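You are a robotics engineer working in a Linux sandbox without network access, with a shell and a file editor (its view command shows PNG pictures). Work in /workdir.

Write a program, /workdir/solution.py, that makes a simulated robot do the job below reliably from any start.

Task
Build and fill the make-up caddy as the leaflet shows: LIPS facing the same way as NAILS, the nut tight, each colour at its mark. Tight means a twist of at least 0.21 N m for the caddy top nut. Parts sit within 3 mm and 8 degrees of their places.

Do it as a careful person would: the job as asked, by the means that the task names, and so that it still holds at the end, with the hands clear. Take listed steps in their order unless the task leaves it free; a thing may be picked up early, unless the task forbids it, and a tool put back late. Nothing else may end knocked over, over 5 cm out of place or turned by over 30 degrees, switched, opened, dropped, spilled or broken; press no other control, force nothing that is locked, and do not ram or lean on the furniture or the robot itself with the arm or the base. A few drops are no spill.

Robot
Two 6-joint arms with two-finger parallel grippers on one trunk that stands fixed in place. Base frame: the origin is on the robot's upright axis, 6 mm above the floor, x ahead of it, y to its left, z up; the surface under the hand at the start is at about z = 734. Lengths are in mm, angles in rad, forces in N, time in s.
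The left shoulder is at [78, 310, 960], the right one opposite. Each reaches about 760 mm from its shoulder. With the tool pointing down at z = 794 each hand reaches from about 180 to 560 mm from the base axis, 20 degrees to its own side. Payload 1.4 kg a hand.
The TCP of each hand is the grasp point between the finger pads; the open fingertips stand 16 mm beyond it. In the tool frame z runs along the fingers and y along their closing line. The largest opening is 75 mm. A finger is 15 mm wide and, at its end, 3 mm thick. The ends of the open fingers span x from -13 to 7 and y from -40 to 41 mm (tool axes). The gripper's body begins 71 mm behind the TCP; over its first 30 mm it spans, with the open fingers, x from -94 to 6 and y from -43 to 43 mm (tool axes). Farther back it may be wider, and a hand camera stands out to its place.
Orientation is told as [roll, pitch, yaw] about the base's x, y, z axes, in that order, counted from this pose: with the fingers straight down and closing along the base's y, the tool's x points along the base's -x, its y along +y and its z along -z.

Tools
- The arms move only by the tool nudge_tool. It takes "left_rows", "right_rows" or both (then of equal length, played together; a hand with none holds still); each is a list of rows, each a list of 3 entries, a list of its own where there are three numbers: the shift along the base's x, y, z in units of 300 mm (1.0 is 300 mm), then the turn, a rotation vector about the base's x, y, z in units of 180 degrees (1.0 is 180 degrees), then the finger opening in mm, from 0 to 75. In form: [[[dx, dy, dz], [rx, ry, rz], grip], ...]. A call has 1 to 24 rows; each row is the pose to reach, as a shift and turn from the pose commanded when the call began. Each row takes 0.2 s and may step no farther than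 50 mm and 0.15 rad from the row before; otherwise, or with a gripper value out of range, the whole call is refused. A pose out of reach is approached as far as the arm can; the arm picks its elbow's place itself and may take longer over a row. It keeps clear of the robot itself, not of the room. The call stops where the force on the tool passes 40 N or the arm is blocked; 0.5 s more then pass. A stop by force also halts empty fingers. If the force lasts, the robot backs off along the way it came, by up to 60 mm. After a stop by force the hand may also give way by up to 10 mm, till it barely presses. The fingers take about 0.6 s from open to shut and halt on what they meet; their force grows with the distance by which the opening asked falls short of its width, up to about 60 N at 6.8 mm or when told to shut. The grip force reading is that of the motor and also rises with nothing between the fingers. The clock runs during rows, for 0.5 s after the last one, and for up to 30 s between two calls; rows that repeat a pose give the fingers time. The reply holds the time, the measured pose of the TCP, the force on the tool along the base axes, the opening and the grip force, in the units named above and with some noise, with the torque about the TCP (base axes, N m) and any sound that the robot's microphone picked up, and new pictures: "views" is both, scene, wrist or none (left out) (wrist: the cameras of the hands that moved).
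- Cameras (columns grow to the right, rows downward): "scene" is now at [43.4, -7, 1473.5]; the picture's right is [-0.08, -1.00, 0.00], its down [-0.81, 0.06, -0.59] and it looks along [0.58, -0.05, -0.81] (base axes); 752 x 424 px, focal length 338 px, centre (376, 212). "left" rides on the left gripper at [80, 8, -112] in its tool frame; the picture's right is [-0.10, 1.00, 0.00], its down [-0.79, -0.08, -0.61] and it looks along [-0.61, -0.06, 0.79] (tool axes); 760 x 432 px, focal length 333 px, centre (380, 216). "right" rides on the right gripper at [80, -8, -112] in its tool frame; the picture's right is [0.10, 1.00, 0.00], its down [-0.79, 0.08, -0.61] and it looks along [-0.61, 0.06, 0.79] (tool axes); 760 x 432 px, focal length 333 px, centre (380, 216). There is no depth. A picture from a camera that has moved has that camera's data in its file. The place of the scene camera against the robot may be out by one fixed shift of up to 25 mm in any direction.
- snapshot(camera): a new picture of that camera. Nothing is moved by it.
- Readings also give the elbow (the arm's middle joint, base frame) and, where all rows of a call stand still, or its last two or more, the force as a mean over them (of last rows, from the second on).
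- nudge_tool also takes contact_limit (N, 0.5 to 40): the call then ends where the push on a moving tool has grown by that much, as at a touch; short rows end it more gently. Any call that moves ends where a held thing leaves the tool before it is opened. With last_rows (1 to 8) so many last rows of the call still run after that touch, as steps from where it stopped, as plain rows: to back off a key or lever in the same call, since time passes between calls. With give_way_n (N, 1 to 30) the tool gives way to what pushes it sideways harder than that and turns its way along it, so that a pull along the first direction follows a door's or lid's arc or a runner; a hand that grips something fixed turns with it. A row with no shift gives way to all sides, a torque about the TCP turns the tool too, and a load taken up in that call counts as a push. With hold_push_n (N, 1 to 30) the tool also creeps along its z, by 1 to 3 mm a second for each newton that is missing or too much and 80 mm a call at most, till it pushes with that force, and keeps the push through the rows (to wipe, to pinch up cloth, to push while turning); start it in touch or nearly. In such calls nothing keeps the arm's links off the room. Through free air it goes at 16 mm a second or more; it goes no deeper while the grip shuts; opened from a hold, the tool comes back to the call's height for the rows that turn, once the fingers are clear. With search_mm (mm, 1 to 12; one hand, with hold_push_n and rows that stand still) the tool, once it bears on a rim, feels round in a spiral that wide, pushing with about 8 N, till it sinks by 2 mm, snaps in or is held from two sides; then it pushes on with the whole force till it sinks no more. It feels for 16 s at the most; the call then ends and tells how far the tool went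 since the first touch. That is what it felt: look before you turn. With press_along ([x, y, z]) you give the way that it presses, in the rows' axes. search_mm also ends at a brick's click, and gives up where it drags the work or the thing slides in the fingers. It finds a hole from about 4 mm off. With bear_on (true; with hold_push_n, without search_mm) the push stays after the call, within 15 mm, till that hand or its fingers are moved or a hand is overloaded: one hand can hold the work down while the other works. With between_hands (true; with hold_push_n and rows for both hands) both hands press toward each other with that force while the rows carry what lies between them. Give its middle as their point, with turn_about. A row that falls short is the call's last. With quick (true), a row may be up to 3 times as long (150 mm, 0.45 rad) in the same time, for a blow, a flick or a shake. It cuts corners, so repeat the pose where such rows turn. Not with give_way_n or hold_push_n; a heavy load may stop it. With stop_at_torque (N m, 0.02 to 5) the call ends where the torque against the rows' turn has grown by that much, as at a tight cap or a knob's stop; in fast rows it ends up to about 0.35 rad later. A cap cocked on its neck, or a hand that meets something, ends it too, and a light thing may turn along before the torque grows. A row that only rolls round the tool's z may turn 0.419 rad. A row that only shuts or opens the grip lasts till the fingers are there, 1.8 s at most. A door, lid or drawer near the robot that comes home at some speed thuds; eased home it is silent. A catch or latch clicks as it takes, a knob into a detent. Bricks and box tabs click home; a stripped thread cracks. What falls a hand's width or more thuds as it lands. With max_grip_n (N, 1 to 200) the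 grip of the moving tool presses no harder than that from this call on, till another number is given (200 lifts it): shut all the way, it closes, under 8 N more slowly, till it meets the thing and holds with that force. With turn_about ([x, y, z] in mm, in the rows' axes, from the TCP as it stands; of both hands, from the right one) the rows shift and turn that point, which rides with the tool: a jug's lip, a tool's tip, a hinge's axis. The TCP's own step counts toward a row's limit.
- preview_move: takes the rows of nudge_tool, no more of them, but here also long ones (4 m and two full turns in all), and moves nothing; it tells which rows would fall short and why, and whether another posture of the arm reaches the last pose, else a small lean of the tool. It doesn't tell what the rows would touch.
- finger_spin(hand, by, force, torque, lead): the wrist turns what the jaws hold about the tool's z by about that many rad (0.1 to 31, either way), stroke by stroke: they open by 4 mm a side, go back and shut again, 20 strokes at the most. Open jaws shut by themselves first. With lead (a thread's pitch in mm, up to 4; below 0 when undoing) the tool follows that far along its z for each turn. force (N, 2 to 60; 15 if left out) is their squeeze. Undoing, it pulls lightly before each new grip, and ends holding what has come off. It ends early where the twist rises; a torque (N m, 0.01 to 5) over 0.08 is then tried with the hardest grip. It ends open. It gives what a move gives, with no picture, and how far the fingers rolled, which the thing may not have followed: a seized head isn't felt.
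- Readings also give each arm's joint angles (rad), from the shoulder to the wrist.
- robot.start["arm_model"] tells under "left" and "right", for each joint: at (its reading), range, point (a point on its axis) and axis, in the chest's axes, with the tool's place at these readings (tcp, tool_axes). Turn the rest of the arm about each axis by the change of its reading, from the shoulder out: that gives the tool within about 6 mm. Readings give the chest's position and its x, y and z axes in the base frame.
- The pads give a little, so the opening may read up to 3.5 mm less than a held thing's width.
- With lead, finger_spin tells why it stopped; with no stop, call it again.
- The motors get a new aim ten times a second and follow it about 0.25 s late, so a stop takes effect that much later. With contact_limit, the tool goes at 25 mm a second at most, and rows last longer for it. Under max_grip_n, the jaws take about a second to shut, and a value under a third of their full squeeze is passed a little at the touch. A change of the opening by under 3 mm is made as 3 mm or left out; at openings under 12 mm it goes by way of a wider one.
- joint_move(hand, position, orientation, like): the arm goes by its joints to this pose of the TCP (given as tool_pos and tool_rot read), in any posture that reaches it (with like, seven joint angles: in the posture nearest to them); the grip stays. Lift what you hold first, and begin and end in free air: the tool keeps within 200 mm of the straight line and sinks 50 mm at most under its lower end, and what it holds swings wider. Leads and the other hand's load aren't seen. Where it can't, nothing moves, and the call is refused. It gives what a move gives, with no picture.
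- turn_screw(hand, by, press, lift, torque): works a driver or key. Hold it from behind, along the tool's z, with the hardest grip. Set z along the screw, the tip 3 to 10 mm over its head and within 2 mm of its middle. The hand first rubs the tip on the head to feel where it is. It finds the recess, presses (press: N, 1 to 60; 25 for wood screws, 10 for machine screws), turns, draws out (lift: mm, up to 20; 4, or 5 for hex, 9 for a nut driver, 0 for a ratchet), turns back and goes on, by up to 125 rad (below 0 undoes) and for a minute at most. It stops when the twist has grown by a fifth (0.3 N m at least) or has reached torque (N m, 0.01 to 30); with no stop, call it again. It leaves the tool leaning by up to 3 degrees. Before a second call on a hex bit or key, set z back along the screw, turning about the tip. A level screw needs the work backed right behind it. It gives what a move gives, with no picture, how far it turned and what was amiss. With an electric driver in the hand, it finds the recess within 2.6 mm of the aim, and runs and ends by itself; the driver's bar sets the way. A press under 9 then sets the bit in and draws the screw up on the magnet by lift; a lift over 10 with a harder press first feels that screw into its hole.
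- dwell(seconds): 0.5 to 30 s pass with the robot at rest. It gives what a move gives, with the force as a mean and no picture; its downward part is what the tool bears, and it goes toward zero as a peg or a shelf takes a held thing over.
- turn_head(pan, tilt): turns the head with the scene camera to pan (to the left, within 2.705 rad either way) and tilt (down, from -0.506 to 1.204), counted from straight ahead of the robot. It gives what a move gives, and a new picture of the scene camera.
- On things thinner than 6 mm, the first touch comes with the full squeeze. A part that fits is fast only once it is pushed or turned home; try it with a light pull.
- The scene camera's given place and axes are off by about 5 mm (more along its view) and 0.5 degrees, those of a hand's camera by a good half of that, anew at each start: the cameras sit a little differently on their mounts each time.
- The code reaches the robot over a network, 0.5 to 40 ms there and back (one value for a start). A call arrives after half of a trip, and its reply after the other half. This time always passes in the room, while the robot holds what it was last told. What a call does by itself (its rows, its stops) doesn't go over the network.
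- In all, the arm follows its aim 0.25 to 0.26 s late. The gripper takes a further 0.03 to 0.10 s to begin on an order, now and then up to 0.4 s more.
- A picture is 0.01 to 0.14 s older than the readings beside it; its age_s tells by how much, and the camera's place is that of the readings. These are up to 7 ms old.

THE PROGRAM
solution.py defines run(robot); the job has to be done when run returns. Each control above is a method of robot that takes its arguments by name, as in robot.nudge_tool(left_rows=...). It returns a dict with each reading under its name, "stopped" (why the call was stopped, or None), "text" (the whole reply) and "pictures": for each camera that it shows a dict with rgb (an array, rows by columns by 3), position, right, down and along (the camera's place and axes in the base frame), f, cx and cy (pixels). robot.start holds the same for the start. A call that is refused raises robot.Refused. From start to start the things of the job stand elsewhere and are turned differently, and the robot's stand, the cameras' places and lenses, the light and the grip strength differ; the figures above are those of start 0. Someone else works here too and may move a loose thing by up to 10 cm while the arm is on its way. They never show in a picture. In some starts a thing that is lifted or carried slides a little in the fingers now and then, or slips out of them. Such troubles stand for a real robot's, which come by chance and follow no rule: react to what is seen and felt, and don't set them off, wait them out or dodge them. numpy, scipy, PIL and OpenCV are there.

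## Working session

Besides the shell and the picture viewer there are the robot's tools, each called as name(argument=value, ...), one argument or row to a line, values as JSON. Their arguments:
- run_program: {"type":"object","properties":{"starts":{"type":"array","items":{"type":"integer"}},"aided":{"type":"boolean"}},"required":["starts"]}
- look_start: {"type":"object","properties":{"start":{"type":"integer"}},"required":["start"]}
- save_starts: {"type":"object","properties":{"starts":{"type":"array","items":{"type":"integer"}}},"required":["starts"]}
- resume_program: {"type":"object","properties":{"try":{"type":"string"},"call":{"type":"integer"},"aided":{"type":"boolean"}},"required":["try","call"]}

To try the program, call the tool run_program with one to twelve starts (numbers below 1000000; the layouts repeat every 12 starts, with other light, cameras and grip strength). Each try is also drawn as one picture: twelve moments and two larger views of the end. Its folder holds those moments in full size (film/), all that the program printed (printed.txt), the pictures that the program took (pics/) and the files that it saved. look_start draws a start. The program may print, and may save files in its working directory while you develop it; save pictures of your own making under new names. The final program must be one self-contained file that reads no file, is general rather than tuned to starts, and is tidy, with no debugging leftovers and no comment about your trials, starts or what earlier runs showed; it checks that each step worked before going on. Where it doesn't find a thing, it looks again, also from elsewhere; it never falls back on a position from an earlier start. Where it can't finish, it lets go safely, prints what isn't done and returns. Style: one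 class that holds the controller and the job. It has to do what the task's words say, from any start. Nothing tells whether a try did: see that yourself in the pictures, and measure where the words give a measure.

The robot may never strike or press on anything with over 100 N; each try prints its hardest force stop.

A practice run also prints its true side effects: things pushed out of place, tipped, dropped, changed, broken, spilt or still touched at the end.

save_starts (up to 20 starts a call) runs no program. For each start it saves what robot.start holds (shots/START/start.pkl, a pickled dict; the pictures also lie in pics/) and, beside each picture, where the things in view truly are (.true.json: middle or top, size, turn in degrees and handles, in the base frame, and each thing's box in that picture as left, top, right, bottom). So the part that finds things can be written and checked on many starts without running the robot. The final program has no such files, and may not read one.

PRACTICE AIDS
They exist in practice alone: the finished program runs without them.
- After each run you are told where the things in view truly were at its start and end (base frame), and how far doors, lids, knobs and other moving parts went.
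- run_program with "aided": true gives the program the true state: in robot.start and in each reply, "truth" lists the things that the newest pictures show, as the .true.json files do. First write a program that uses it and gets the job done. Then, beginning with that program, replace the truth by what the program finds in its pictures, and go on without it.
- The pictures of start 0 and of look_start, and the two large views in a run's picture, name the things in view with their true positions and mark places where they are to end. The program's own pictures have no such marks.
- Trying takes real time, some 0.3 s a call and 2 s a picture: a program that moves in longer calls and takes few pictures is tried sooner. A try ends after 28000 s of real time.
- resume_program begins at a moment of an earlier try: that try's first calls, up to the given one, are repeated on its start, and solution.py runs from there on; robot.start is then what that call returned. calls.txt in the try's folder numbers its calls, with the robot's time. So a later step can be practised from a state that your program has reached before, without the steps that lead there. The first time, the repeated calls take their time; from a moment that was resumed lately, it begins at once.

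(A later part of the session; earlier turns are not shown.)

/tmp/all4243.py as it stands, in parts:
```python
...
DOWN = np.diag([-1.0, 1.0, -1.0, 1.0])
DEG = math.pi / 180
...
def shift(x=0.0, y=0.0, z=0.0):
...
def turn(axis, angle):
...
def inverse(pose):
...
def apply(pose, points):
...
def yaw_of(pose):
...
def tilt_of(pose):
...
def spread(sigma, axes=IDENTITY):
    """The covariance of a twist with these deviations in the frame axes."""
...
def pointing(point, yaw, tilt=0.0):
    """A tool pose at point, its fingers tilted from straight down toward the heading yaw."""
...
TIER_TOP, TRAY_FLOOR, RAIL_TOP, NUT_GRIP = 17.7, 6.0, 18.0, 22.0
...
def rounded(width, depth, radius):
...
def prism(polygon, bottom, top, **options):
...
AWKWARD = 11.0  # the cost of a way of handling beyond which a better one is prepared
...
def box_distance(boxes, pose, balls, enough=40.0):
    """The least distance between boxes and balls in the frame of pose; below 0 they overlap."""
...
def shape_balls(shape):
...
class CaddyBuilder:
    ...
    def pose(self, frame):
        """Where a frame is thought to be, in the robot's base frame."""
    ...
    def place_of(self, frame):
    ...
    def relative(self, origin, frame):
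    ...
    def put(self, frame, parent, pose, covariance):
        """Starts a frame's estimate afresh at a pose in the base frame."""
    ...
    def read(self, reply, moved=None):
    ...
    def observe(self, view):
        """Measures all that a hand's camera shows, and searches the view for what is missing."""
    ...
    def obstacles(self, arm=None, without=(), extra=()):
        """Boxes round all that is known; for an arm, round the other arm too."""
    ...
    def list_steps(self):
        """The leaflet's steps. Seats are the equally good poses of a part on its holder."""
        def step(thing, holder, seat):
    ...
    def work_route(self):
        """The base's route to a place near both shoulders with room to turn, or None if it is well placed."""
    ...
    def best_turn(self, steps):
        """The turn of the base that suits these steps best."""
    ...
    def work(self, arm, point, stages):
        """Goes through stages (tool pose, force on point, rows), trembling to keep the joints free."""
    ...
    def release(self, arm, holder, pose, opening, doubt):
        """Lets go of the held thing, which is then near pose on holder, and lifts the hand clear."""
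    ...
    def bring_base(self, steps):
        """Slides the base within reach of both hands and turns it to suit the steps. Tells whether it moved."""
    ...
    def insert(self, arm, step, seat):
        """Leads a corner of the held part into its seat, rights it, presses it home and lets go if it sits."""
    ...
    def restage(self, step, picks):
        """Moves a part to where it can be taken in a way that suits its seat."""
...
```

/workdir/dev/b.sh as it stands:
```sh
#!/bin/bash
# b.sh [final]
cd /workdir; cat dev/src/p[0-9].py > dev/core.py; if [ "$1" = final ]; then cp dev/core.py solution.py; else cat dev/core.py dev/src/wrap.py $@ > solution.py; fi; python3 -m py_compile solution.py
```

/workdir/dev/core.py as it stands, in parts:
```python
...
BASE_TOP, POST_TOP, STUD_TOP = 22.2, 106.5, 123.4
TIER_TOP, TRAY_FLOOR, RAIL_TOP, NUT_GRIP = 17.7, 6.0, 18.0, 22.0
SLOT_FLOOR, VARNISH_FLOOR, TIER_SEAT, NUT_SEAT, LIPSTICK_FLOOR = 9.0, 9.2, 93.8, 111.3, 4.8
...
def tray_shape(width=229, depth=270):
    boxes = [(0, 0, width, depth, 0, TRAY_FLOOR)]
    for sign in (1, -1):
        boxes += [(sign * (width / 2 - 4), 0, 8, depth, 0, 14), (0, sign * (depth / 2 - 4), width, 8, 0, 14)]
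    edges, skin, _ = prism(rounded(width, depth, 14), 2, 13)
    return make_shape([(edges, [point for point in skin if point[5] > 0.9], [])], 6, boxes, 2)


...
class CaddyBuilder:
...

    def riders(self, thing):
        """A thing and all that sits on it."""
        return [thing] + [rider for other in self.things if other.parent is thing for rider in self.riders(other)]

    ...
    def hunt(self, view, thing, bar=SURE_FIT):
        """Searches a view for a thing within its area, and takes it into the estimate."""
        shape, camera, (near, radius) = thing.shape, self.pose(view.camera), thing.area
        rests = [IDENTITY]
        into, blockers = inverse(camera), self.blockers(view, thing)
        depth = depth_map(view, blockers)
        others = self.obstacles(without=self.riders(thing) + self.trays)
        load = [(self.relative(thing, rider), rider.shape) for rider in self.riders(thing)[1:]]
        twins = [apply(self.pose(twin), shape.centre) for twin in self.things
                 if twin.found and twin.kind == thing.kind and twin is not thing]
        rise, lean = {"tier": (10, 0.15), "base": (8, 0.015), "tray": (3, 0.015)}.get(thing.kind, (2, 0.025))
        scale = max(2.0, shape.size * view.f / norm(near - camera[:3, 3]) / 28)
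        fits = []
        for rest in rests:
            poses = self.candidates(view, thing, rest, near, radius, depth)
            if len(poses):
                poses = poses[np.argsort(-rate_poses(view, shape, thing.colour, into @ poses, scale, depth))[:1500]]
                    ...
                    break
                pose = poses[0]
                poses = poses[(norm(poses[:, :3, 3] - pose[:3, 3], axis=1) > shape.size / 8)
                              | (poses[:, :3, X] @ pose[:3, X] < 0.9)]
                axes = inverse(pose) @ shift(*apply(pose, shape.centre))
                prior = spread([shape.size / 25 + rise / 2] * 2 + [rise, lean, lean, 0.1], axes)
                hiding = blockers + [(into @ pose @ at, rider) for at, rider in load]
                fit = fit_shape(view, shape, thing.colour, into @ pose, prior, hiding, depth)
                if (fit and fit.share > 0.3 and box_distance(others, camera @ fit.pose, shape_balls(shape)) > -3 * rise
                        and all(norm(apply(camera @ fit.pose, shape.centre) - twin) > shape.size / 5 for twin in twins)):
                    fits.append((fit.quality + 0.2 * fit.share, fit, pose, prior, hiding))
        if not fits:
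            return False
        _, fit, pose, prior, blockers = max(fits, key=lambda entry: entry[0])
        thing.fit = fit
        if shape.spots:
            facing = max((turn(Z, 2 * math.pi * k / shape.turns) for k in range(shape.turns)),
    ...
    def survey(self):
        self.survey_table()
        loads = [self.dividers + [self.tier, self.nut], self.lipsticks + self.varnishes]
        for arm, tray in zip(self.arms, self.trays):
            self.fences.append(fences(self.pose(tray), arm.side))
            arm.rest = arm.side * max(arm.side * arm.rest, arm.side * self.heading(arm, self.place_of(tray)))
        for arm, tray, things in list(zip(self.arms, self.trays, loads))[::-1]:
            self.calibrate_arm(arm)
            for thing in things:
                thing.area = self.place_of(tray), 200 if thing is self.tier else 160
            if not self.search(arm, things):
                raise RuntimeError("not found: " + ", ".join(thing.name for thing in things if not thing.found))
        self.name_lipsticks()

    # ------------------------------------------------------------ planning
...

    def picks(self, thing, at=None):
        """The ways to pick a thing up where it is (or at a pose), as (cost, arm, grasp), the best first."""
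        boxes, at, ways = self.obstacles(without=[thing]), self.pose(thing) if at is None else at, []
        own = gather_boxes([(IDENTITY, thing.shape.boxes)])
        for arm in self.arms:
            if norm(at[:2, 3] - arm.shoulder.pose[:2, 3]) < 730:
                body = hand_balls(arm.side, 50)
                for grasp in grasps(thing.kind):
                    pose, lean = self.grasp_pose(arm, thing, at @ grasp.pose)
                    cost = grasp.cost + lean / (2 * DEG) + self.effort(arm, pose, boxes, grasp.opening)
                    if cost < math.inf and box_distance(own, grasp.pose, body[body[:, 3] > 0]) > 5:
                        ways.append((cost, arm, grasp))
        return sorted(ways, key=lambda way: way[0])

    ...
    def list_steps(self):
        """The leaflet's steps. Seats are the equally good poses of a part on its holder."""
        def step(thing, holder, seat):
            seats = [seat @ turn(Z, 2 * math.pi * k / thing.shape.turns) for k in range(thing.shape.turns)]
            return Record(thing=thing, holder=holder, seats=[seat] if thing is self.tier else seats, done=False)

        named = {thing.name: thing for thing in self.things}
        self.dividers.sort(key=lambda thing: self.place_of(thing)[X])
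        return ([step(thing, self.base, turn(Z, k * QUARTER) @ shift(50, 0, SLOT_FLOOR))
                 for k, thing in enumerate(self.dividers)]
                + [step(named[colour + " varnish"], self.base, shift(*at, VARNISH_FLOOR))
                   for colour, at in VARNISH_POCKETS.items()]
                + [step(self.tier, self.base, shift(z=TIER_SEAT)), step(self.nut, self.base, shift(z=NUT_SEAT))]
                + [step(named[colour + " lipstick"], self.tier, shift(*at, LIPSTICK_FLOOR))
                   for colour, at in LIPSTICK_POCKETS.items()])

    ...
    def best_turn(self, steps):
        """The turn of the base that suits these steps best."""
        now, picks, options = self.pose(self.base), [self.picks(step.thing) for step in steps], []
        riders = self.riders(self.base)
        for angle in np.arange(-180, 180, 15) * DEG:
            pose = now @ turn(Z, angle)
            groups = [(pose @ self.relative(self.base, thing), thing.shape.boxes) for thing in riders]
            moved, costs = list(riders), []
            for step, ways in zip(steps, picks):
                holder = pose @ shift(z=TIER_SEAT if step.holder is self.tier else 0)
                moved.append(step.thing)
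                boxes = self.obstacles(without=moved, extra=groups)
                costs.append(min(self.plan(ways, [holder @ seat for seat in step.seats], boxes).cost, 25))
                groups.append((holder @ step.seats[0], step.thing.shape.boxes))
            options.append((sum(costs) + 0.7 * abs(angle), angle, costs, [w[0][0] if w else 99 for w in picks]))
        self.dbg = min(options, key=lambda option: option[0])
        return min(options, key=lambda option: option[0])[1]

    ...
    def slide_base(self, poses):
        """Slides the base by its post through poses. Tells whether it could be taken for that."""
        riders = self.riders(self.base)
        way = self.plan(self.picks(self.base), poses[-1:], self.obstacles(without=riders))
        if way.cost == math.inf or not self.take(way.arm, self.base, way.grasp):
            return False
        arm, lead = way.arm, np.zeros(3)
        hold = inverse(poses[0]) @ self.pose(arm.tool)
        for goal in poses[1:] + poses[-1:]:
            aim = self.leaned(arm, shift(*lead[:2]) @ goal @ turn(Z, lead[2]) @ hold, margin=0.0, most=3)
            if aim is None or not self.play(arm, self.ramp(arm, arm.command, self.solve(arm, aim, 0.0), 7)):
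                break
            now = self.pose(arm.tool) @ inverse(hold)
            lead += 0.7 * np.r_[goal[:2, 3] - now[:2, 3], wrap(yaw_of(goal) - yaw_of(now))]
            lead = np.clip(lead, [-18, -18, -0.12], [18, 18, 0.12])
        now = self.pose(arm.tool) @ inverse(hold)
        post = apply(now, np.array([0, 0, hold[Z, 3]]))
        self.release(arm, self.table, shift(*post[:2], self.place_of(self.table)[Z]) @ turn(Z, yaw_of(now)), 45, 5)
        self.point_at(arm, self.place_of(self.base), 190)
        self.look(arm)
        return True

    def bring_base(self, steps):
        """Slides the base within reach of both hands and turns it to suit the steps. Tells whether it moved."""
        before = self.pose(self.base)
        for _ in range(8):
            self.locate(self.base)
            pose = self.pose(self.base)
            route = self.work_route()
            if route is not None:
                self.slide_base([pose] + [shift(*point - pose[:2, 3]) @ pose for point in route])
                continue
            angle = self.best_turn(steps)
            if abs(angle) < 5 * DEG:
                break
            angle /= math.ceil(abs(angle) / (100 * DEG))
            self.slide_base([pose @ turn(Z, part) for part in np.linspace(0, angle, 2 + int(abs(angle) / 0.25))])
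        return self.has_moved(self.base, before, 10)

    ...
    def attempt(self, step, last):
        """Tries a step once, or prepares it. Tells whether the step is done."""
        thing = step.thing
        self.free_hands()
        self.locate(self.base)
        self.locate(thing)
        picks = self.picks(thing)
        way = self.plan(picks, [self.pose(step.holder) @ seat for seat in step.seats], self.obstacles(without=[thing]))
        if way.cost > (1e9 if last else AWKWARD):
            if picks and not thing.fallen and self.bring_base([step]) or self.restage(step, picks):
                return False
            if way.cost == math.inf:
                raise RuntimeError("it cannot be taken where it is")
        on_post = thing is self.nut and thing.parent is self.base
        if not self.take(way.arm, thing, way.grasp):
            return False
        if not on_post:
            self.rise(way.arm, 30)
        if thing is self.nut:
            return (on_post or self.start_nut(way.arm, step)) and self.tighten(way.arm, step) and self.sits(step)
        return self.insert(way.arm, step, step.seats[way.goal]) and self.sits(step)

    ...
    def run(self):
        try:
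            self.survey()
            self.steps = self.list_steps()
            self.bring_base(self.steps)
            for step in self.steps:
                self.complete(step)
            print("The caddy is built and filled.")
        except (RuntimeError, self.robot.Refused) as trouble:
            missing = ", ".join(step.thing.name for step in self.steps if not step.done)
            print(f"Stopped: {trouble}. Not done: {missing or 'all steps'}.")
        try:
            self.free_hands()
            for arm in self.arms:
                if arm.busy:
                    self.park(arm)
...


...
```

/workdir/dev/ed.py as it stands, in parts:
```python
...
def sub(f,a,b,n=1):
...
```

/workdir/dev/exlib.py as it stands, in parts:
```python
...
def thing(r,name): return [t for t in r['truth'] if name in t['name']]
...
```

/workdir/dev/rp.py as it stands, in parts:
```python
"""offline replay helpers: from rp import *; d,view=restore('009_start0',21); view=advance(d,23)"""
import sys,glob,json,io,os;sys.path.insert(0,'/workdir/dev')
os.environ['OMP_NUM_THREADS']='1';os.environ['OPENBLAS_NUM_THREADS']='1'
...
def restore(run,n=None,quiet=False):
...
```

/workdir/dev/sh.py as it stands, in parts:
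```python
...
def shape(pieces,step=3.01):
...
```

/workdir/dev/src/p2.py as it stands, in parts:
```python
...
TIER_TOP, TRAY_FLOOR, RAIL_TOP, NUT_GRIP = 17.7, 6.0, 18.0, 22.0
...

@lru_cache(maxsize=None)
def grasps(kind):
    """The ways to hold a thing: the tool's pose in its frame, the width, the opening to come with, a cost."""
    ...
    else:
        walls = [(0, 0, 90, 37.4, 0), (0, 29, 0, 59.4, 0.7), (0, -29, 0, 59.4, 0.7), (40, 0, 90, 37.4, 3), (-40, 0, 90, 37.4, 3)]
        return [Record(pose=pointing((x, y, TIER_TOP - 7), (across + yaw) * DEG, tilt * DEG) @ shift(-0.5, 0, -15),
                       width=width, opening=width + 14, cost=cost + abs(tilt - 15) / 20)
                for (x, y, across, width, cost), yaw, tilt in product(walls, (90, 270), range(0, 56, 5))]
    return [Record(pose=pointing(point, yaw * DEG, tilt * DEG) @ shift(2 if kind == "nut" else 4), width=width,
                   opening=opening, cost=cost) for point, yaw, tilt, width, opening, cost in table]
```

View /workdir/v/a.png

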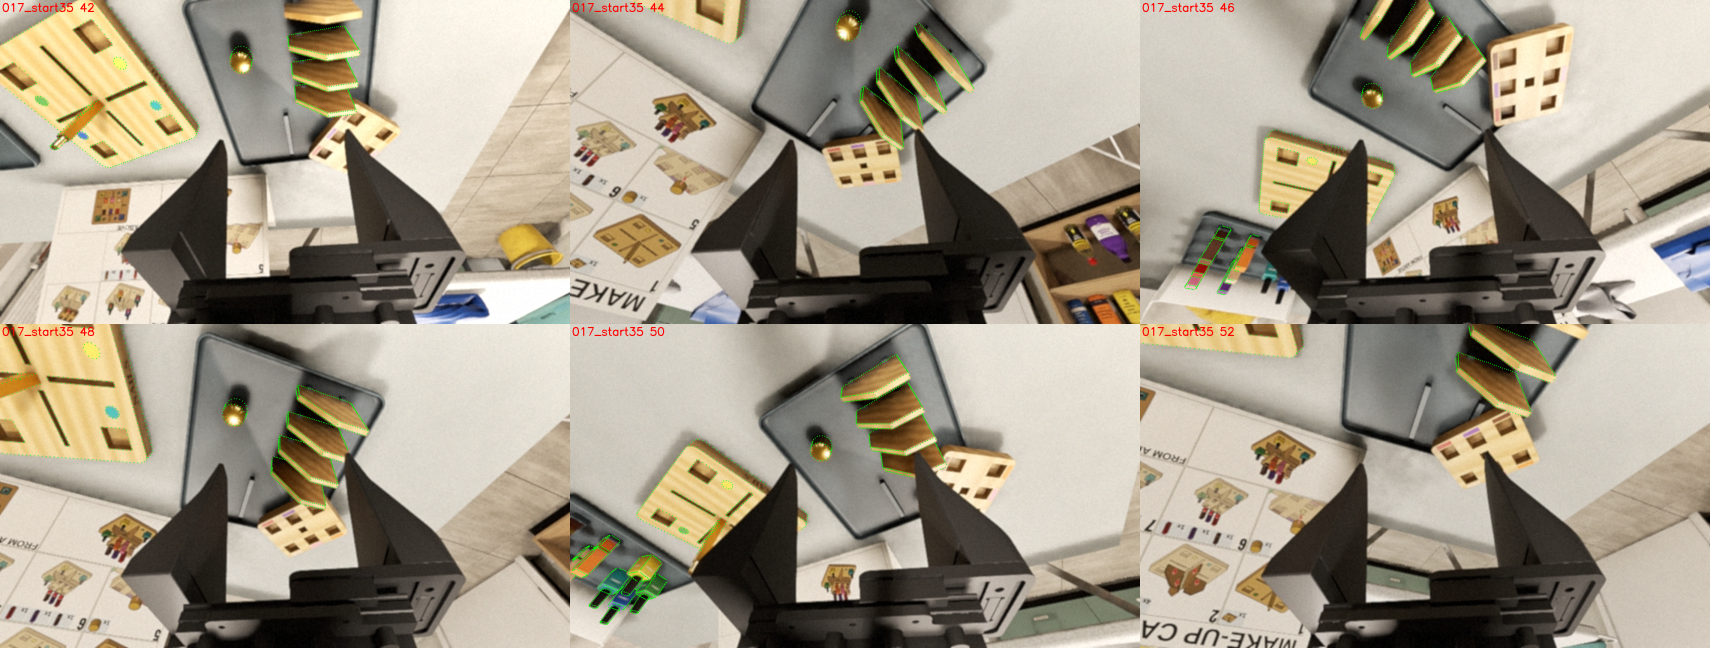

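```bash
cd /workdir/dev && cat > /tmp/e.py <<'EOF'
import sys; sys.path.insert(0,'/workdir/dev')
from ed import *
s=open('src/p2.py').read()
a=s.index('    else:\n        walls = [');b=s.index('    return [Record(pose=pointing(point, yaw * DEG, tilt * DEG) @ shift(2')
s=s[:a]+'    else:\n        return tier_grasps()\n'+s[b:]
s=s.replace('''@lru_cache(maxsize=None)
def grasps(''','''def tier_grasps():
    """The tier is wider than the hand opens, so the fingertips go into its pockets and grip what is between."""
    walls = [(0, 0, 0, 37.4, 0)]
    for a in (1, -1):
        walls += [(0, 29 * a, 90, 59.4, 0.7), (40 * a, 0, 0, 37.4, 3)]
        for b in (1, -1):
            walls += [(40 * a, 44.8 * b, 0, 10.9, 5), (55.3 * a, 29 * b, 90, 10.0, 5)]
    ways = []
    for (x, y, along, width, cost), yaw, tilt in product(walls, (0, 180), range(0, 61, 5)):
        depth = np.interp(tilt, [0, 30, 45, 60], [7.5, 9.5, 9.5, 7])
        tip = pointing((depth * math.tan(tilt * DEG) - 8.3, 0, TIER_TOP - depth), 0, tilt * DEG)
        ways.append(Record(pose=shift(x, y) @ turn(Z, (along + yaw) * DEG) @ tip @ shift(-7, 0, -15.5),
                           width=width, opening=width + 14, cost=cost + abs(tilt - 15) / 20))
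    return ways


@lru_cache(maxsize=None)
def grasps(''')
open('src/p2.py','w').write(s)
sub('p4','''        others = self.obstacles(without=self.riders(thing) + self.trays)
''','''        others = self.obstacles(without=self.riders(thing) + self.trays)
        core = shape_balls(shape) if not shape.spots else np.r_[shape.centre, 0][None]
''')
sub('p4','box_distance(others, camera @ fit.pose, shape_balls(shape)) > -3 * rise','box_distance(others, camera @ fit.pose, core) > -3 * rise')
sub('p5','''    def picks(self, thing, at=None):
        """The ways to pick a thing up where it is (or at a pose), as (cost, arm, grasp), the best first."""
        boxes, at, ways = self.obstacles(without=[thing]),''','''    def picks(self, thing, at=None, gone=()):
        """The ways to pick a thing up where it is (or at a pose), as (cost, arm, grasp), the best first."""
        boxes, at, ways = self.obstacles(without=[thing, *gone]),''')
sub('p5','''        now, picks, options = self.pose(self.base), [self.picks(step.thing) for step in steps], []
        riders = self.riders(self.base)
''','''        now, riders, options = self.pose(self.base), self.riders(self.base), []
        parts = [step.thing for step in steps]
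        picks = [self.picks(thing, gone=parts[:k]) for k, thing in enumerate(parts)]
''')
EOF
python3 /tmp/e.py; cat > t8.py <<'EOF'
import sys; sys.path.insert(0,'/workdir/dev')
from rp import *
for k in map(int,sys.argv[1:]):
    run=f'017_start{24+k}'
    if k==11:
        d,v=restore(run,46,True);d.observe(v)
    else: d=restore(run,None,True)
    t0=time.time();steps=d.list_steps();r=d.work_route();P=d.pose(d.base)
    if r is not None: d.put(d.base,d.table,shift(*r[-1]-P[:2,3])@P,spread(np.zeros(6)))
    a=d.best_turn(steps);print(k,d.place_of(d.base)[:2],round(a/DEG),np.array(d.dbg[2]),np.array(d.dbg[3][8:10]),round(time.time()-t0),flush=True)
EOF
python3 t8.py 0 1 2 3 4 5 > /tmp/a.txt & python3 t8.py 6 7 8 9 10 11 > /tmp/b.txt; wait; cat /tmp/a.txt /tmp/b.txt
```

```text
0 [330.  30.] -45 [0.7 0.7 1.3 2.3 0.2 0.5 0.  0.  2.9 5.6 0.  1.4 0.3 0.  1.4 0.3] [2.1 3.6] 5
1 [ 350. -210.] 75 [25.   3.3 25.   1.7  0.   0.   0.   0.   6.8  5.8  0.   1.4  0.   0.   1.4  0. ] [6.8 3.8] 4
2 [340.  20.] -90 [ 1.3  0.9  0.8  0.2  2.2  1.3  0.5  0.5  0.8 25.   0.   1.4  0.   0.   1.4  0. ] [ 0.1 99. ] 2
3 [340.  10.] -45 [ 0.6  0.7  0.8  1.8  0.1  0.2  0.   0.   2.  25.   0.   1.5  0.3  0.   1.4  0.3] [ 2. 99.] 2
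4 [320. -10.] 30 [ 0.6  0.7  1.9  1.3  1.2  3.1  0.3  0.6  3.1 25.   0.   1.4  0.3  0.   1.4  0.3] [ 1.9 99. ] 2
5 [340.  40.] -105 [ 0.6  1.3  0.9  0.7  0.5  0.5  0.   0.   2.5 25.   0.   1.4  0.   0.   1.4  0. ] [ 1.3 99. ] 2
6 [330.  20.] -135 [ 1.2  0.9  0.8  2.7  0.3  0.3  0.   0.   6.3 25.   0.   1.4  0.   0.   1.4  0. ] [ 6.3 99. ] 2
7 [330.   0.] 0 [ 0.7  1.5  0.7  0.2  0.5  0.8  0.   0.   2.3 25.   0.   1.4  0.   0.   1.4  0. ] [ 0.5 99. ] 2
8 [310. -10.] -15 [ 1.8  1.4  0.7  0.4  6.1  1.3  0.   0.1  2.9 25.   0.   1.4  0.   0.   1.4  0. ] [ 2.5 99. ] 2
9 [340. -20.] 120 [0.7 0.7 0.7 2.6 1.2 2.2 0.3 0.5 1.6 4.6 0.  1.4 0.3 0.  1.5 0.3] [0.6 2.6] 5
10 [340. -60.] 120 [ 1.3  0.7  0.8  0.2  0.   0.2  0.   0.   2.6 25.   0.   1.4  0.   0.   1.4  0. ] [ 2.1 99. ] 2Traceback (most recent call last):
  File "/workdir/dev/t8.py", line 8, in <module>
    t0=time.time();steps=d.list_steps();r=d.work_route();P=d.pose(d.base)
                         ~~~~~~~~~~~~^^
  File "/tmp/all4281.py", line 1330, in list_steps
    + [step(named[colour + " lipstick"], self.tier, shift(*at, LIPSTICK_FLOOR))
            ~~~~~^^^^^^^^^^^^^^^^^^^^^^
KeyError: 'brown lipstick'
```

```bash
cd /workdir/dev && python3 - <<'EOF'
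from rp import *
for k in range(12):
    d=restore(f'017_start{24+k}',None,True)
    print(k,[f'{t.pose[:3,3]} {yaw_of(t.pose)/DEG:.0f} {tilt_of(t.pose)/DEG:.1f}' for t in d.trays],d.nut.pose[2,3].round(1),d.relative(d.trays[0],d.nut)[:2,3],d.relative(d.trays[1],d.varnishes[0])[:2,3], d.tier.pose[2,3].round(1), round(tilt_of(d.tier.pose)/DEG))
d=restore('017_start25',None,True);steps=d.list_steps()
for st in steps[:4]:
    p=d.picks(st.thing);print(len(p),sorted({(a.name,round(yaw_of(g.pose@DOWN)/DEG)) for c,a,g in p}),[(round(c,1),a.name,round(180-tilt_of(g.pose)/DEG)) for c,a,g in p[:3]])
EOF
```

```text
0 ['[585.1 238.1   2. ] 87 0.3', '[ 538.6 -346.9    3.4] 88 0.2'] 5.1 [-61.2  65.8] [ 23.8 -86.8] 17.1 0
1 ['[536.6  26.3   2.2] 79 0.5', '[ 396.4 -528.8    2.9] 71 0.6'] 5.1 [-56.2  60. ] [ 29. -95.] 16.2 13
2 ['[513.1 333.4   3.3] 96 1.5', '[ 592.7 -241.4    2.2] 95 0.7'] 5.0 [-56.7  61.4] [ 23.3 -96.4] 17.7 0
3 ['[582.1 234.3   5.3] 88 0.9', '[ 511.8 -328.6    0.8] 90 0.7'] 5.1 [-59.   58.9] [ 23.7 -94.2] 17.4 0
4 ['[517.9 250.5   4.9] 97 0.7', '[ 596.2 -320.8    3. ] 96 0.2'] 5.1 [-58.5  56.6] [ 24.6 -90.4] 17.5 0
5 ['[539.5 323.8   4.1] 93 0.3', '[ 559.3 -242.3    4.1] 93 0.7'] 5.9 [-58.2  61.6] [ 24.3 -95. ] 17.8 0
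6 ['[565.9 250.3   4.2] 88 1.0', '[ 530.1 -332.5    2.9] 94 0.6'] 5.3 [-58.6  58.4] [ 27.  -91.2] 17.1 0
7 ['[504.5 271.9   3.6] 97 0.7', '[ 555.7 -318.4    1.1] 98 0.3'] 5.1 [-59.2  60.3] [ 26.6 -93.4] 17.6 0
8 ['[548.7 213.1   2.4] 93 0.6', '[ 566.9 -366.     3. ] 89 0.6'] 4.7 [-58.6  59.9] [ 25.  -92.3] 17.9 17
9 ['[450.6 288.   -0.1] 111 0.6', '[ 589.7 -294.4    0.7] 102 0.4'] 5.2 [-58.9  57. ] [ 28.6 -98.2] 17.9 18
10 ['[550.5 174.9   4.3] 84 0.7', '[ 496.5 -438.8    1.3] 84 0.1'] 5.1 [-58.4  58.5] [ 27.1 -96. ] 17.0 15
11 ['[508.5 328.4   5.4] 95 0.7', '[ 498.2 -258.7    3.2] 93 0.8'] 4.3 [-57.1  55.7] [ 26.2 -96.8] 0.0 0
77 [('left', 0), ('left', 180), ('right', 180)] [(np.float64(0.7), 'left', 10), (np.float64(0.8), 'left', 5), (np.float64(0.8), 'left', 15)]
76 [('left', 0), ('left', 180), ('right', 180)] [(np.float64(0.7), 'left', 10), (np.float64(0.7), 'left', 5), (np.float64(0.7), 'left', 15)]
71 [('left', 0), ('left', 180), ('right', 180)] [(np.float64(1.0), 'left', 15), (np.float64(1.1), 'left', 10), (np.float64(1.2), 'left', 15)]
59 [('left', 0), ('left', 180), ('right', 180)] [(np.float64(1.9), 'right', 45), (np.float64(2.4), 'right', 45), (np.float64(2.4), 'right', 45)]
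```

```bash
cd /workdir/dev && cat > /tmp/e.py <<'EOF'
import sys; sys.path.insert(0,'/workdir/dev')
from ed import *
sub('p2','8, depth, 0, 14), (0, sign * (depth / 2 - 4), width, 8, 0, 14)]','8, depth, 0, 16), (0, sign * (depth / 2 - 4), width, 8, 0, 16)]')
sub('p2','prism(rounded(width, depth, 14), 2, 13)','prism(rounded(width, depth, 14), 5, 16)')
sub('p2','TIER_TOP, TRAY_FLOOR, RAIL_TOP, NUT_GRIP = 17.7, 6.0,','TIER_TOP, TRAY_FLOOR, RAIL_TOP, NUT_GRIP = 17.7, 5.5,')
sub('p5','''for thing in things if not thing.found))
''','''for thing in things if not thing.found))
            self.put(tray, self.table, self.on_table(self.pose(tray)), spread(np.zeros(6)))
''')
sub('p4','''    def riders(self, thing):''','''    def on_table(self, pose):
        return shift(*pose[:2, 3], self.place_of(self.table)[Z]) @ turn(Z, yaw_of(pose))

    def riders(self, thing):''')
sub('p6','''        now = self.pose(arm.tool) @ inverse(hold)
        post = apply(now, np.array([0, 0, hold[Z, 3]]))
        self.release(arm, self.table, shift(*post[:2], self.place_of(self.table)[Z]) @ turn(Z, yaw_of(now)), 45, 5)
''','''        post = self.pose(arm.tool) @ inverse(hold) @ shift(z=hold[Z, 3])
        self.release(arm, self.table, self.on_table(post), 45, 5)
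''')
sub('p5','for k, thing in enumerate(self.dividers)]','for k, thing in zip((0, 2, 1, 3), self.dividers)]')
sub('p5','options.append((sum(costs) + 0.7','options.append((sum(costs) + 100 * (costs[0] > AWKWARD) + 0.7')
sub('p5','"""The turn of the base that suits these steps best."""','"""The turn of the base that suits these steps best, the first above all."""')
sub('p9','''            if picks and not thing.fallen and self.bring_base([step]) or self.restage(step, picks):''','''            handy = picks and picks[0][0] < AWKWARD and not thing.fallen
            if handy and self.bring_base() or self.restage(step, picks):''')
sub('p9','self.bring_base(self.steps)','self.bring_base()')
sub('p6','def bring_base(self, steps):','def bring_base(self):')
sub('p6','turns it to suit the steps. Tells','turns it to suit the work. Tells')
sub('p6','self.best_turn(steps)','self.best_turn([step for step in self.steps if not step.done])')
EOF
python3 /tmp/e.py; ./b.sh
```

```text
(no output)
```

run_program(
  starts=[25,27,30,32,35],
  aided=true,
)

```text
start 25: the program ran to its end; ended at 769 s after 405 calls; force stops 0; side effects: none; picture: runs/018_start25/film.png
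truly, at the start (base frame, mm): caddy base middle [490.0, -249.0, 804.0], turned -79.0 degrees; caddy divider middle [450.0, 95.0, 791.0], turned -101.0 degrees; caddy divider middle [484.0, 88.0, 791.0], turned -101.0 degrees; caddy divider middle [519.0, 81.0, 791.0], turned -101.0 degrees; caddy divider middle [553.0, 75.0, 791.0], turned -101.0 degrees; teal nail varnish middle [446.0, -558.0, 785.0], turned -100.0 degrees; yellow nail varnish middle [478.0, -463.0, 785.0], turned -120.0 degrees; blue nail varnish middle [478.0, -621.0, 785.0], turned -93.0 degrees; green nail varnish middle [510.0, -527.0, 785.0], turned -113.0 degrees; caddy top tier middle [667.0, 134.0, 768.0], turned 110.0 degrees; beige square lipstick middle [383.0, -511.0, 785.0], turned -108.0 degrees; pink square lipstick middle [306.0, -553.0, 785.0], turned -108.0 degrees; orange square lipstick middle [404.0, -449.0, 785.0], turned -108.0 degrees; red square lipstick middle [326.0, -492.0, 785.0], turned -108.0 degrees; purple square lipstick middle [363.0, -572.0, 785.0], turned -108.0 degrees; brown square lipstick middle [347.0, -430.0, 785.0], turned -108.0 degrees
truly, at the end (base frame, mm): caddy base middle [326.0, -192.0, 804.0], turned 7.0 degrees; caddy divider middle [243.0, 24.0, 745.0], turned -121.0 degrees; caddy divider middle [484.0, 88.0, 791.0], turned -101.0 degrees; caddy divider middle [518.0, 81.0, 791.0], turned -101.0 degrees; caddy divider middle [553.0, 75.0, 791.0], turned -101.0 degrees; teal nail varnish middle [446.0, -558.0, 785.0], turned -100.0 degrees; yellow nail varnish middle [478.0, -463.0, 785.0], turned -120.0 degrees; blue nail varnish middle [478.0, -621.0, 785.0], turned -93.0 degrees; green nail varnish middle [510.0, -527.0, 785.0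], turned -113.0 degrees; caddy top tier middle [667.0, 134.0, 768.0], turned 110.0 degrees; beige square lipstick middle [383.0, -511.0, 785.0], turned -108.0 degrees; pink square lipstick middle [306.0, -553.0, 785.0], turned -108.0 degrees; orange square lipstick middle [404.0, -449.0, 785.0], turned -108.0 degrees; red square lipstick middle [326.0, -492.0, 785.0], turned -108.0 degrees; purple square lipstick middle [363.0, -572.0, 785.0], turned -108.0 degrees; brown square lipstick middle [347.0, -430.0, 785.0], turned -108.0 degrees
Setback with the divider: the divider was not found again.
Setback with the divider: the divider was not found again.
Setback with the divider: the divider was not found again.
Setback with the divider: the divider was not found again.
Setback with the divider: the divider was not found again.
Setback with the divider: the divider was not found again.
Stopped: the divider could not be put in. Not done: divider, divider, divider, divider, green varnish, blue varnish, yellow varnish, teal varnish, tier, nut, brown lipstick, purple lipstick, red lipstick, orange lipstick, pink lipstick, beige lipstick.

start 27: the program ran to its end; ended at 1659 s after 763 calls; force stops 0; side effects: none; picture: runs/018_start27/film.png
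truly, at the start (base frame, mm): caddy base middle [494.0, -63.0, 799.0], turned -97.0 degrees; caddy divider middle [480.0, 280.0, 785.0], turned -93.0 degrees; caddy divider middle [515.0, 278.0, 785.0], turned -93.0 degrees; caddy divider middle [550.0, 276.0, 785.0], turned -93.0 degrees; caddy divider middle [585.0, 275.0, 785.0], turned -93.0 degrees; teal nail varnish middle [555.0, -355.0, 779.0], turned -82.0 degrees; yellow nail varnish middle [555.0, -255.0, 779.0], turned -102.0 degrees; blue nail varnish middle [605.0, -405.0, 779.0], turned -75.0 degrees; green nail varnish middle [605.0, -305.0, 779.0], turned -95.0 degrees; caddy top tier middle [683.0, 308.0, 763.0], turned -43.0 degrees; beige square lipstick middle [480.0, -329.0, 779.0], turned -90.0 degrees; pink square lipstick middle [420.0, -394.0, 779.0], turned -90.0 degrees; orange square lipstick middle [480.0, -264.0, 779.0], turned -90.0 degrees; red square lipstick middle [420.0, -329.0, 779.0], turned -90.0 degrees; purple square lipstick middle [480.0, -394.0, 779.0], turned -90.0 degrees; brown square lipstick middle [420.0, -264.0, 779.0], turned -90.0 degrees
truly, at the end (base frame, mm): caddy base middle [334.0, 24.0, 799.0], turned -157.0 degrees; caddy divider middle [288.0, 4.0, 788.0], turned -157.0 degrees; caddy divider middle [380.0, 44.0, 788.0], turned 23.0 degrees; caddy divider middle [353.0, -22.0, 788.0], turned -66.0 degrees; caddy divider middle [314.0, 70.0, 788.0], turned 113.0 degrees; teal nail varnish middle [371.0, 115.0, 782.0], turned 23.0 degrees; yellow nail varnish middle [242.0, 59.0, 782.0], turned 24.0 degrees; blue nail varnish middle [424.0, -11.0, 782.0], turned -66.0 degrees; green nail varnish middle [296.0, -66.0, 782.0], turned 22.0 degrees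; caddy top tier middle [333.0, 24.0, 839.0], turned -156.0 degrees; beige square lipstick middle [358.0, 66.0, 872.0], turned 23.0 degrees; pink square lipstick middle [321.0, 51.0, 872.0], turned 114.0 degrees; orange square lipstick middle [285.0, 35.0, 872.0], turned -156.0 degrees; red square lipstick middle [381.0, 13.0, 872.0], turned 24.0 degrees; purple square lipstick middle [345.0, -3.0, 872.0], turned 113.0 degrees; brown square lipstick middle [308.0, -19.0, 872.0], turned 24.0 degrees
The caddy is built and filled.

start 30: the program ran to its end; ended at 1520 s after 694 calls; force stops 0; side effects: none; picture: runs/018_start30/film.png
truly, at the start (base frame, mm): caddy base middle [544.0, -52.0, 808.0], turned -106.0 degrees; caddy divider middle [465.0, 296.0, 794.0], turned -93.0 degrees; caddy divider middle [500.0, 295.0, 794.0], turned -93.0 degrees; caddy divider middle [535.0, 293.0, 794.0], turned -93.0 degrees; caddy divider middle [570.0, 291.0, 794.0], turned -93.0 degrees; teal nail varnish middle [572.0, -353.0, 789.0], turned -78.0 degrees; yellow nail varnish middle [565.0, -253.0, 789.0], turned -98.0 degrees; blue nail varnish middle [625.0, -399.0, 789.0], turned -71.0 degrees; green nail varnish middle [618.0, -299.0, 789.0], turned -91.0 degrees; caddy top tier middle [684.0, 343.0, 773.0], turned -120.0 degrees; beige square lipstick middle [495.0, -333.0, 789.0], turned -86.0 degrees; pink square lipstick middle [440.0, -402.0, 789.0], turned -86.0 degrees; orange square lipstick middle [491.0, -268.0, 789.0], turned -86.0 degrees; red square lipstick middle [435.0, -337.0, 789.0], turned -86.0 degrees; purple square lipstick middle [500.0, -398.0, 789.0], turned -86.0 degrees; brown square lipstick middle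 [431.0, -272.0, 789.0], turned -86.0 degrees
truly, at the end (base frame, mm): caddy base middle [322.0, 25.0, 808.0], turned 109.0 degrees; caddy divider middle [306.0, 72.0, 797.0], turned 109.0 degrees; caddy divider middle [338.0, -23.0, 797.0], turned -71.0 degrees; caddy divider middle [275.0, 9.0, 797.0], turned -161.0 degrees; caddy divider middle [369.0, 41.0, 797.0], turned 19.0 degrees; teal nail varnish middle [409.0, -19.0, 792.0], turned 18.0 degrees; yellow nail varnish middle [364.0, 113.0, 792.0], turned 19.0 degrees; blue nail varnish middle [280.0, -64.0, 792.0], turned 19.0 degrees; green nail varnish middle [236.0, 69.0, 792.0], turned 19.0 degrees; caddy top tier middle [322.0, 25.0, 849.0], turned 109.0 degrees; beige square lipstick middle [363.0, -3.0, 882.0], turned 20.0 degrees; pink square lipstick middle [350.0, 34.0, 882.0], turned 20.0 degrees; orange square lipstick middle [337.0, 72.0, 882.0], turned 20.0 degrees; red square lipstick middle [308.0, -22.0, 882.0], turned 109.0 degrees; purple square lipstick middle [295.0, 16.0, 882.0], turned -69.0 degrees; brown square lipstick middle [282.0, 53.0, 882.0], turned 20.0 degrees
The caddy is built and filled.

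start 32: the program ran to its end; ended at 1149 s after 542 calls; force stops 0; side effects: none; picture: runs/018_start32/film.png
truly, at the start (base frame, mm): caddy base middle [484.0, -96.0, 801.0], turned 124.0 degrees; caddy divider middle [442.0, 240.0, 788.0], turned -88.0 degrees; caddy divider middle [477.0, 241.0, 788.0], turned -88.0 degrees; caddy divider middle [512.0, 243.0, 788.0], turned -88.0 degrees; caddy divider middle [547.0, 244.0, 788.0], turned -88.0 degrees; teal nail varnish middle [605.0, -402.0, 782.0], turned -83.0 degrees; yellow nail varnish middle [607.0, -302.0, 782.0], turned -103.0 degrees; blue nail varnish middle [654.0, -453.0, 782.0], turned -76.0 degrees; green nail varnish middle [656.0, -353.0, 782.0], turned -96.0 degrees; caddy top tier middle [692.0, 198.0, 766.0], turned -179.0 degrees; beige square lipstick middle [531.0, -376.0, 782.0], turned -91.0 degrees; pink square lipstick middle [469.0, -439.0, 782.0], turned -91.0 degrees; orange square lipstick middle [532.0, -311.0, 782.0], turned -91.0 degrees; red square lipstick middle [471.0, -374.0, 782.0], turned -91.0 degrees; purple square lipstick middle [529.0, -441.0, 782.0], turned -91.0 degrees; brown square lipstick middle [472.0, -309.0, 782.0], turned -91.0 degrees
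truly, at the end (base frame, mm): caddy base middle [306.0, -7.0, 801.0], turned 97.0 degrees; caddy divider middle [300.0, 43.0, 791.0], turned 96.0 degrees; caddy divider middle [311.0, -57.0, 791.0], turned -83.0 degrees; caddy divider middle [256.0, -12.0, 791.0], turned -173.0 degrees; caddy divider middle [356.0, -1.0, 791.0], turned 6.0 degrees; teal nail varnish middle [382.0, -69.0, 785.0], turned 6.0 degrees; yellow nail varnish middle [365.0, 71.0, 785.0], turned -84.0 degrees; blue nail varnish middle [246.0, -84.0, 785.0], turned 95.0 degrees; green nail varnish middle [230.0, 55.0, 785.0], turned 8.0 degrees; caddy top tier middle [697.0, 201.0, 764.0], turned -178.0 degrees; beige square lipstick middle [531.0, -376.0, 782.0], turned -91.0 degrees; pink square lipstick middle [469.0, -439.0, 782.0], turned -91.0 degrees; orange square lipstick middle [532.0, -311.0, 782.0], turned -91.0 degrees; red square lipstick middle [471.0, -374.0, 782.0], turned -91.0 degrees; purple square lipstick middle [529.0, -441.0, 782.0], turned -91.0 degrees; brown square lipstick middle [472.0, -309.0, 782.0], turned -91.0 degrees
Stopped: the tier could not be put in. Not done: tier, nut, brown lipstick, purple lipstick, red lipstick, orange lipstick, pink lipstick, beige lipstick.

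start 35: the program ran to its end; ended at 1777 s after 861 calls; force stops 0; side effects: none; picture: runs/018_start35/film.png
truly, at the start (base frame, mm): caddy base middle [508.0, 42.0, 810.0], turned -162.0 degrees; caddy divider middle [403.0, 356.0, 797.0], turned -85.0 degrees; caddy divider middle [438.0, 358.0, 797.0], turned -85.0 degrees; caddy divider middle [473.0, 361.0, 797.0], turned -85.0 degrees; caddy divider middle [508.0, 364.0, 797.0], turned -85.0 degrees; teal nail varnish middle [548.0, -287.0, 791.0], turned -79.0 degrees; yellow nail varnish middle [543.0, -187.0, 791.0], turned -99.0 degrees; blue nail varnish middle [600.0, -334.0, 791.0], turned -72.0 degrees; green nail varnish middle [595.0, -234.0, 791.0], turned -92.0 degrees; caddy top tier middle [603.0, 420.0, 775.0], turned 146.0 degrees; beige square lipstick middle [471.0, -266.0, 791.0], turned -87.0 degrees; pink square lipstick middle [415.0, -333.0, 791.0], turned -87.0 degrees; orange square lipstick middle [468.0, -201.0, 791.0], turned -87.0 degrees; red square lipstick middle [412.0, -269.0, 791.0], turned -87.0 degrees; purple square lipstick middle [475.0, -330.0, 791.0], turned -87.0 degrees; brown square lipstick middle [408.0, -204.0, 791.0], turned -87.0 degrees
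truly, at the end (base frame, mm): caddy base middle [337.0, 12.0, 810.0], turned 39.0 degrees; caddy divider middle [376.0, 43.0, 800.0], turned 38.0 degrees; caddy divider middle [297.0, -20.0, 800.0], turned -141.0 degrees; caddy divider middle [305.0, 51.0, 800.0], turned 129.0 degrees; caddy divider middle [369.0, -27.0, 800.0], turned -52.0 degrees; teal nail varnish middle [325.0, -85.0, 794.0], turned -53.0 degrees; yellow nail varnish middle [434.0, 2.0, 794.0], turned -51.0 degrees; blue nail varnish middle [240.0, 21.0, 794.0], turned 40.0 degrees; green nail varnish middle [349.0, 108.0, 794.0], turned -53.0 degrees; caddy top tier middle [337.0, 12.0, 851.0], turned 42.0 degrees; beige square lipstick middle [471.0, -266.0, 791.0], turned -87.0 degrees; pink square lipstick middle [415.0, -333.0, 791.0], turned -87.0 degrees; orange square lipstick middle [468.0, -201.0, 791.0], turned -87.0 degrees; red square lipstick middle [412.0, -269.0, 791.0], turned -87.0 degrees; purple square lipstick middle [475.0, -330.0, 791.0], turned -87.0 degrees; brown square lipstick middle [408.0, -204.0, 791.0], turned -87.0 degrees
Setback with the nut: the base was not found again.
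Setback with the nut: the base was not found again.
Setback with the nut: the base was not found again.
Setback with the nut: the base was not found again.
Setback with the nut: the base was not found again.
Setback with the nut: the base was not found again.
Setback with the nut: the base was not found again.
Setback with the nut: the base was not found again.
Setback with the nut: the base was not found again.
Setback with the nut: the base was not found again.
Stopped: the nut could not be put in. Not done: nut, brown lipstick, purple lipstick, red lipstick, orange lipstick, pink lipstick, beige lipstick.
```

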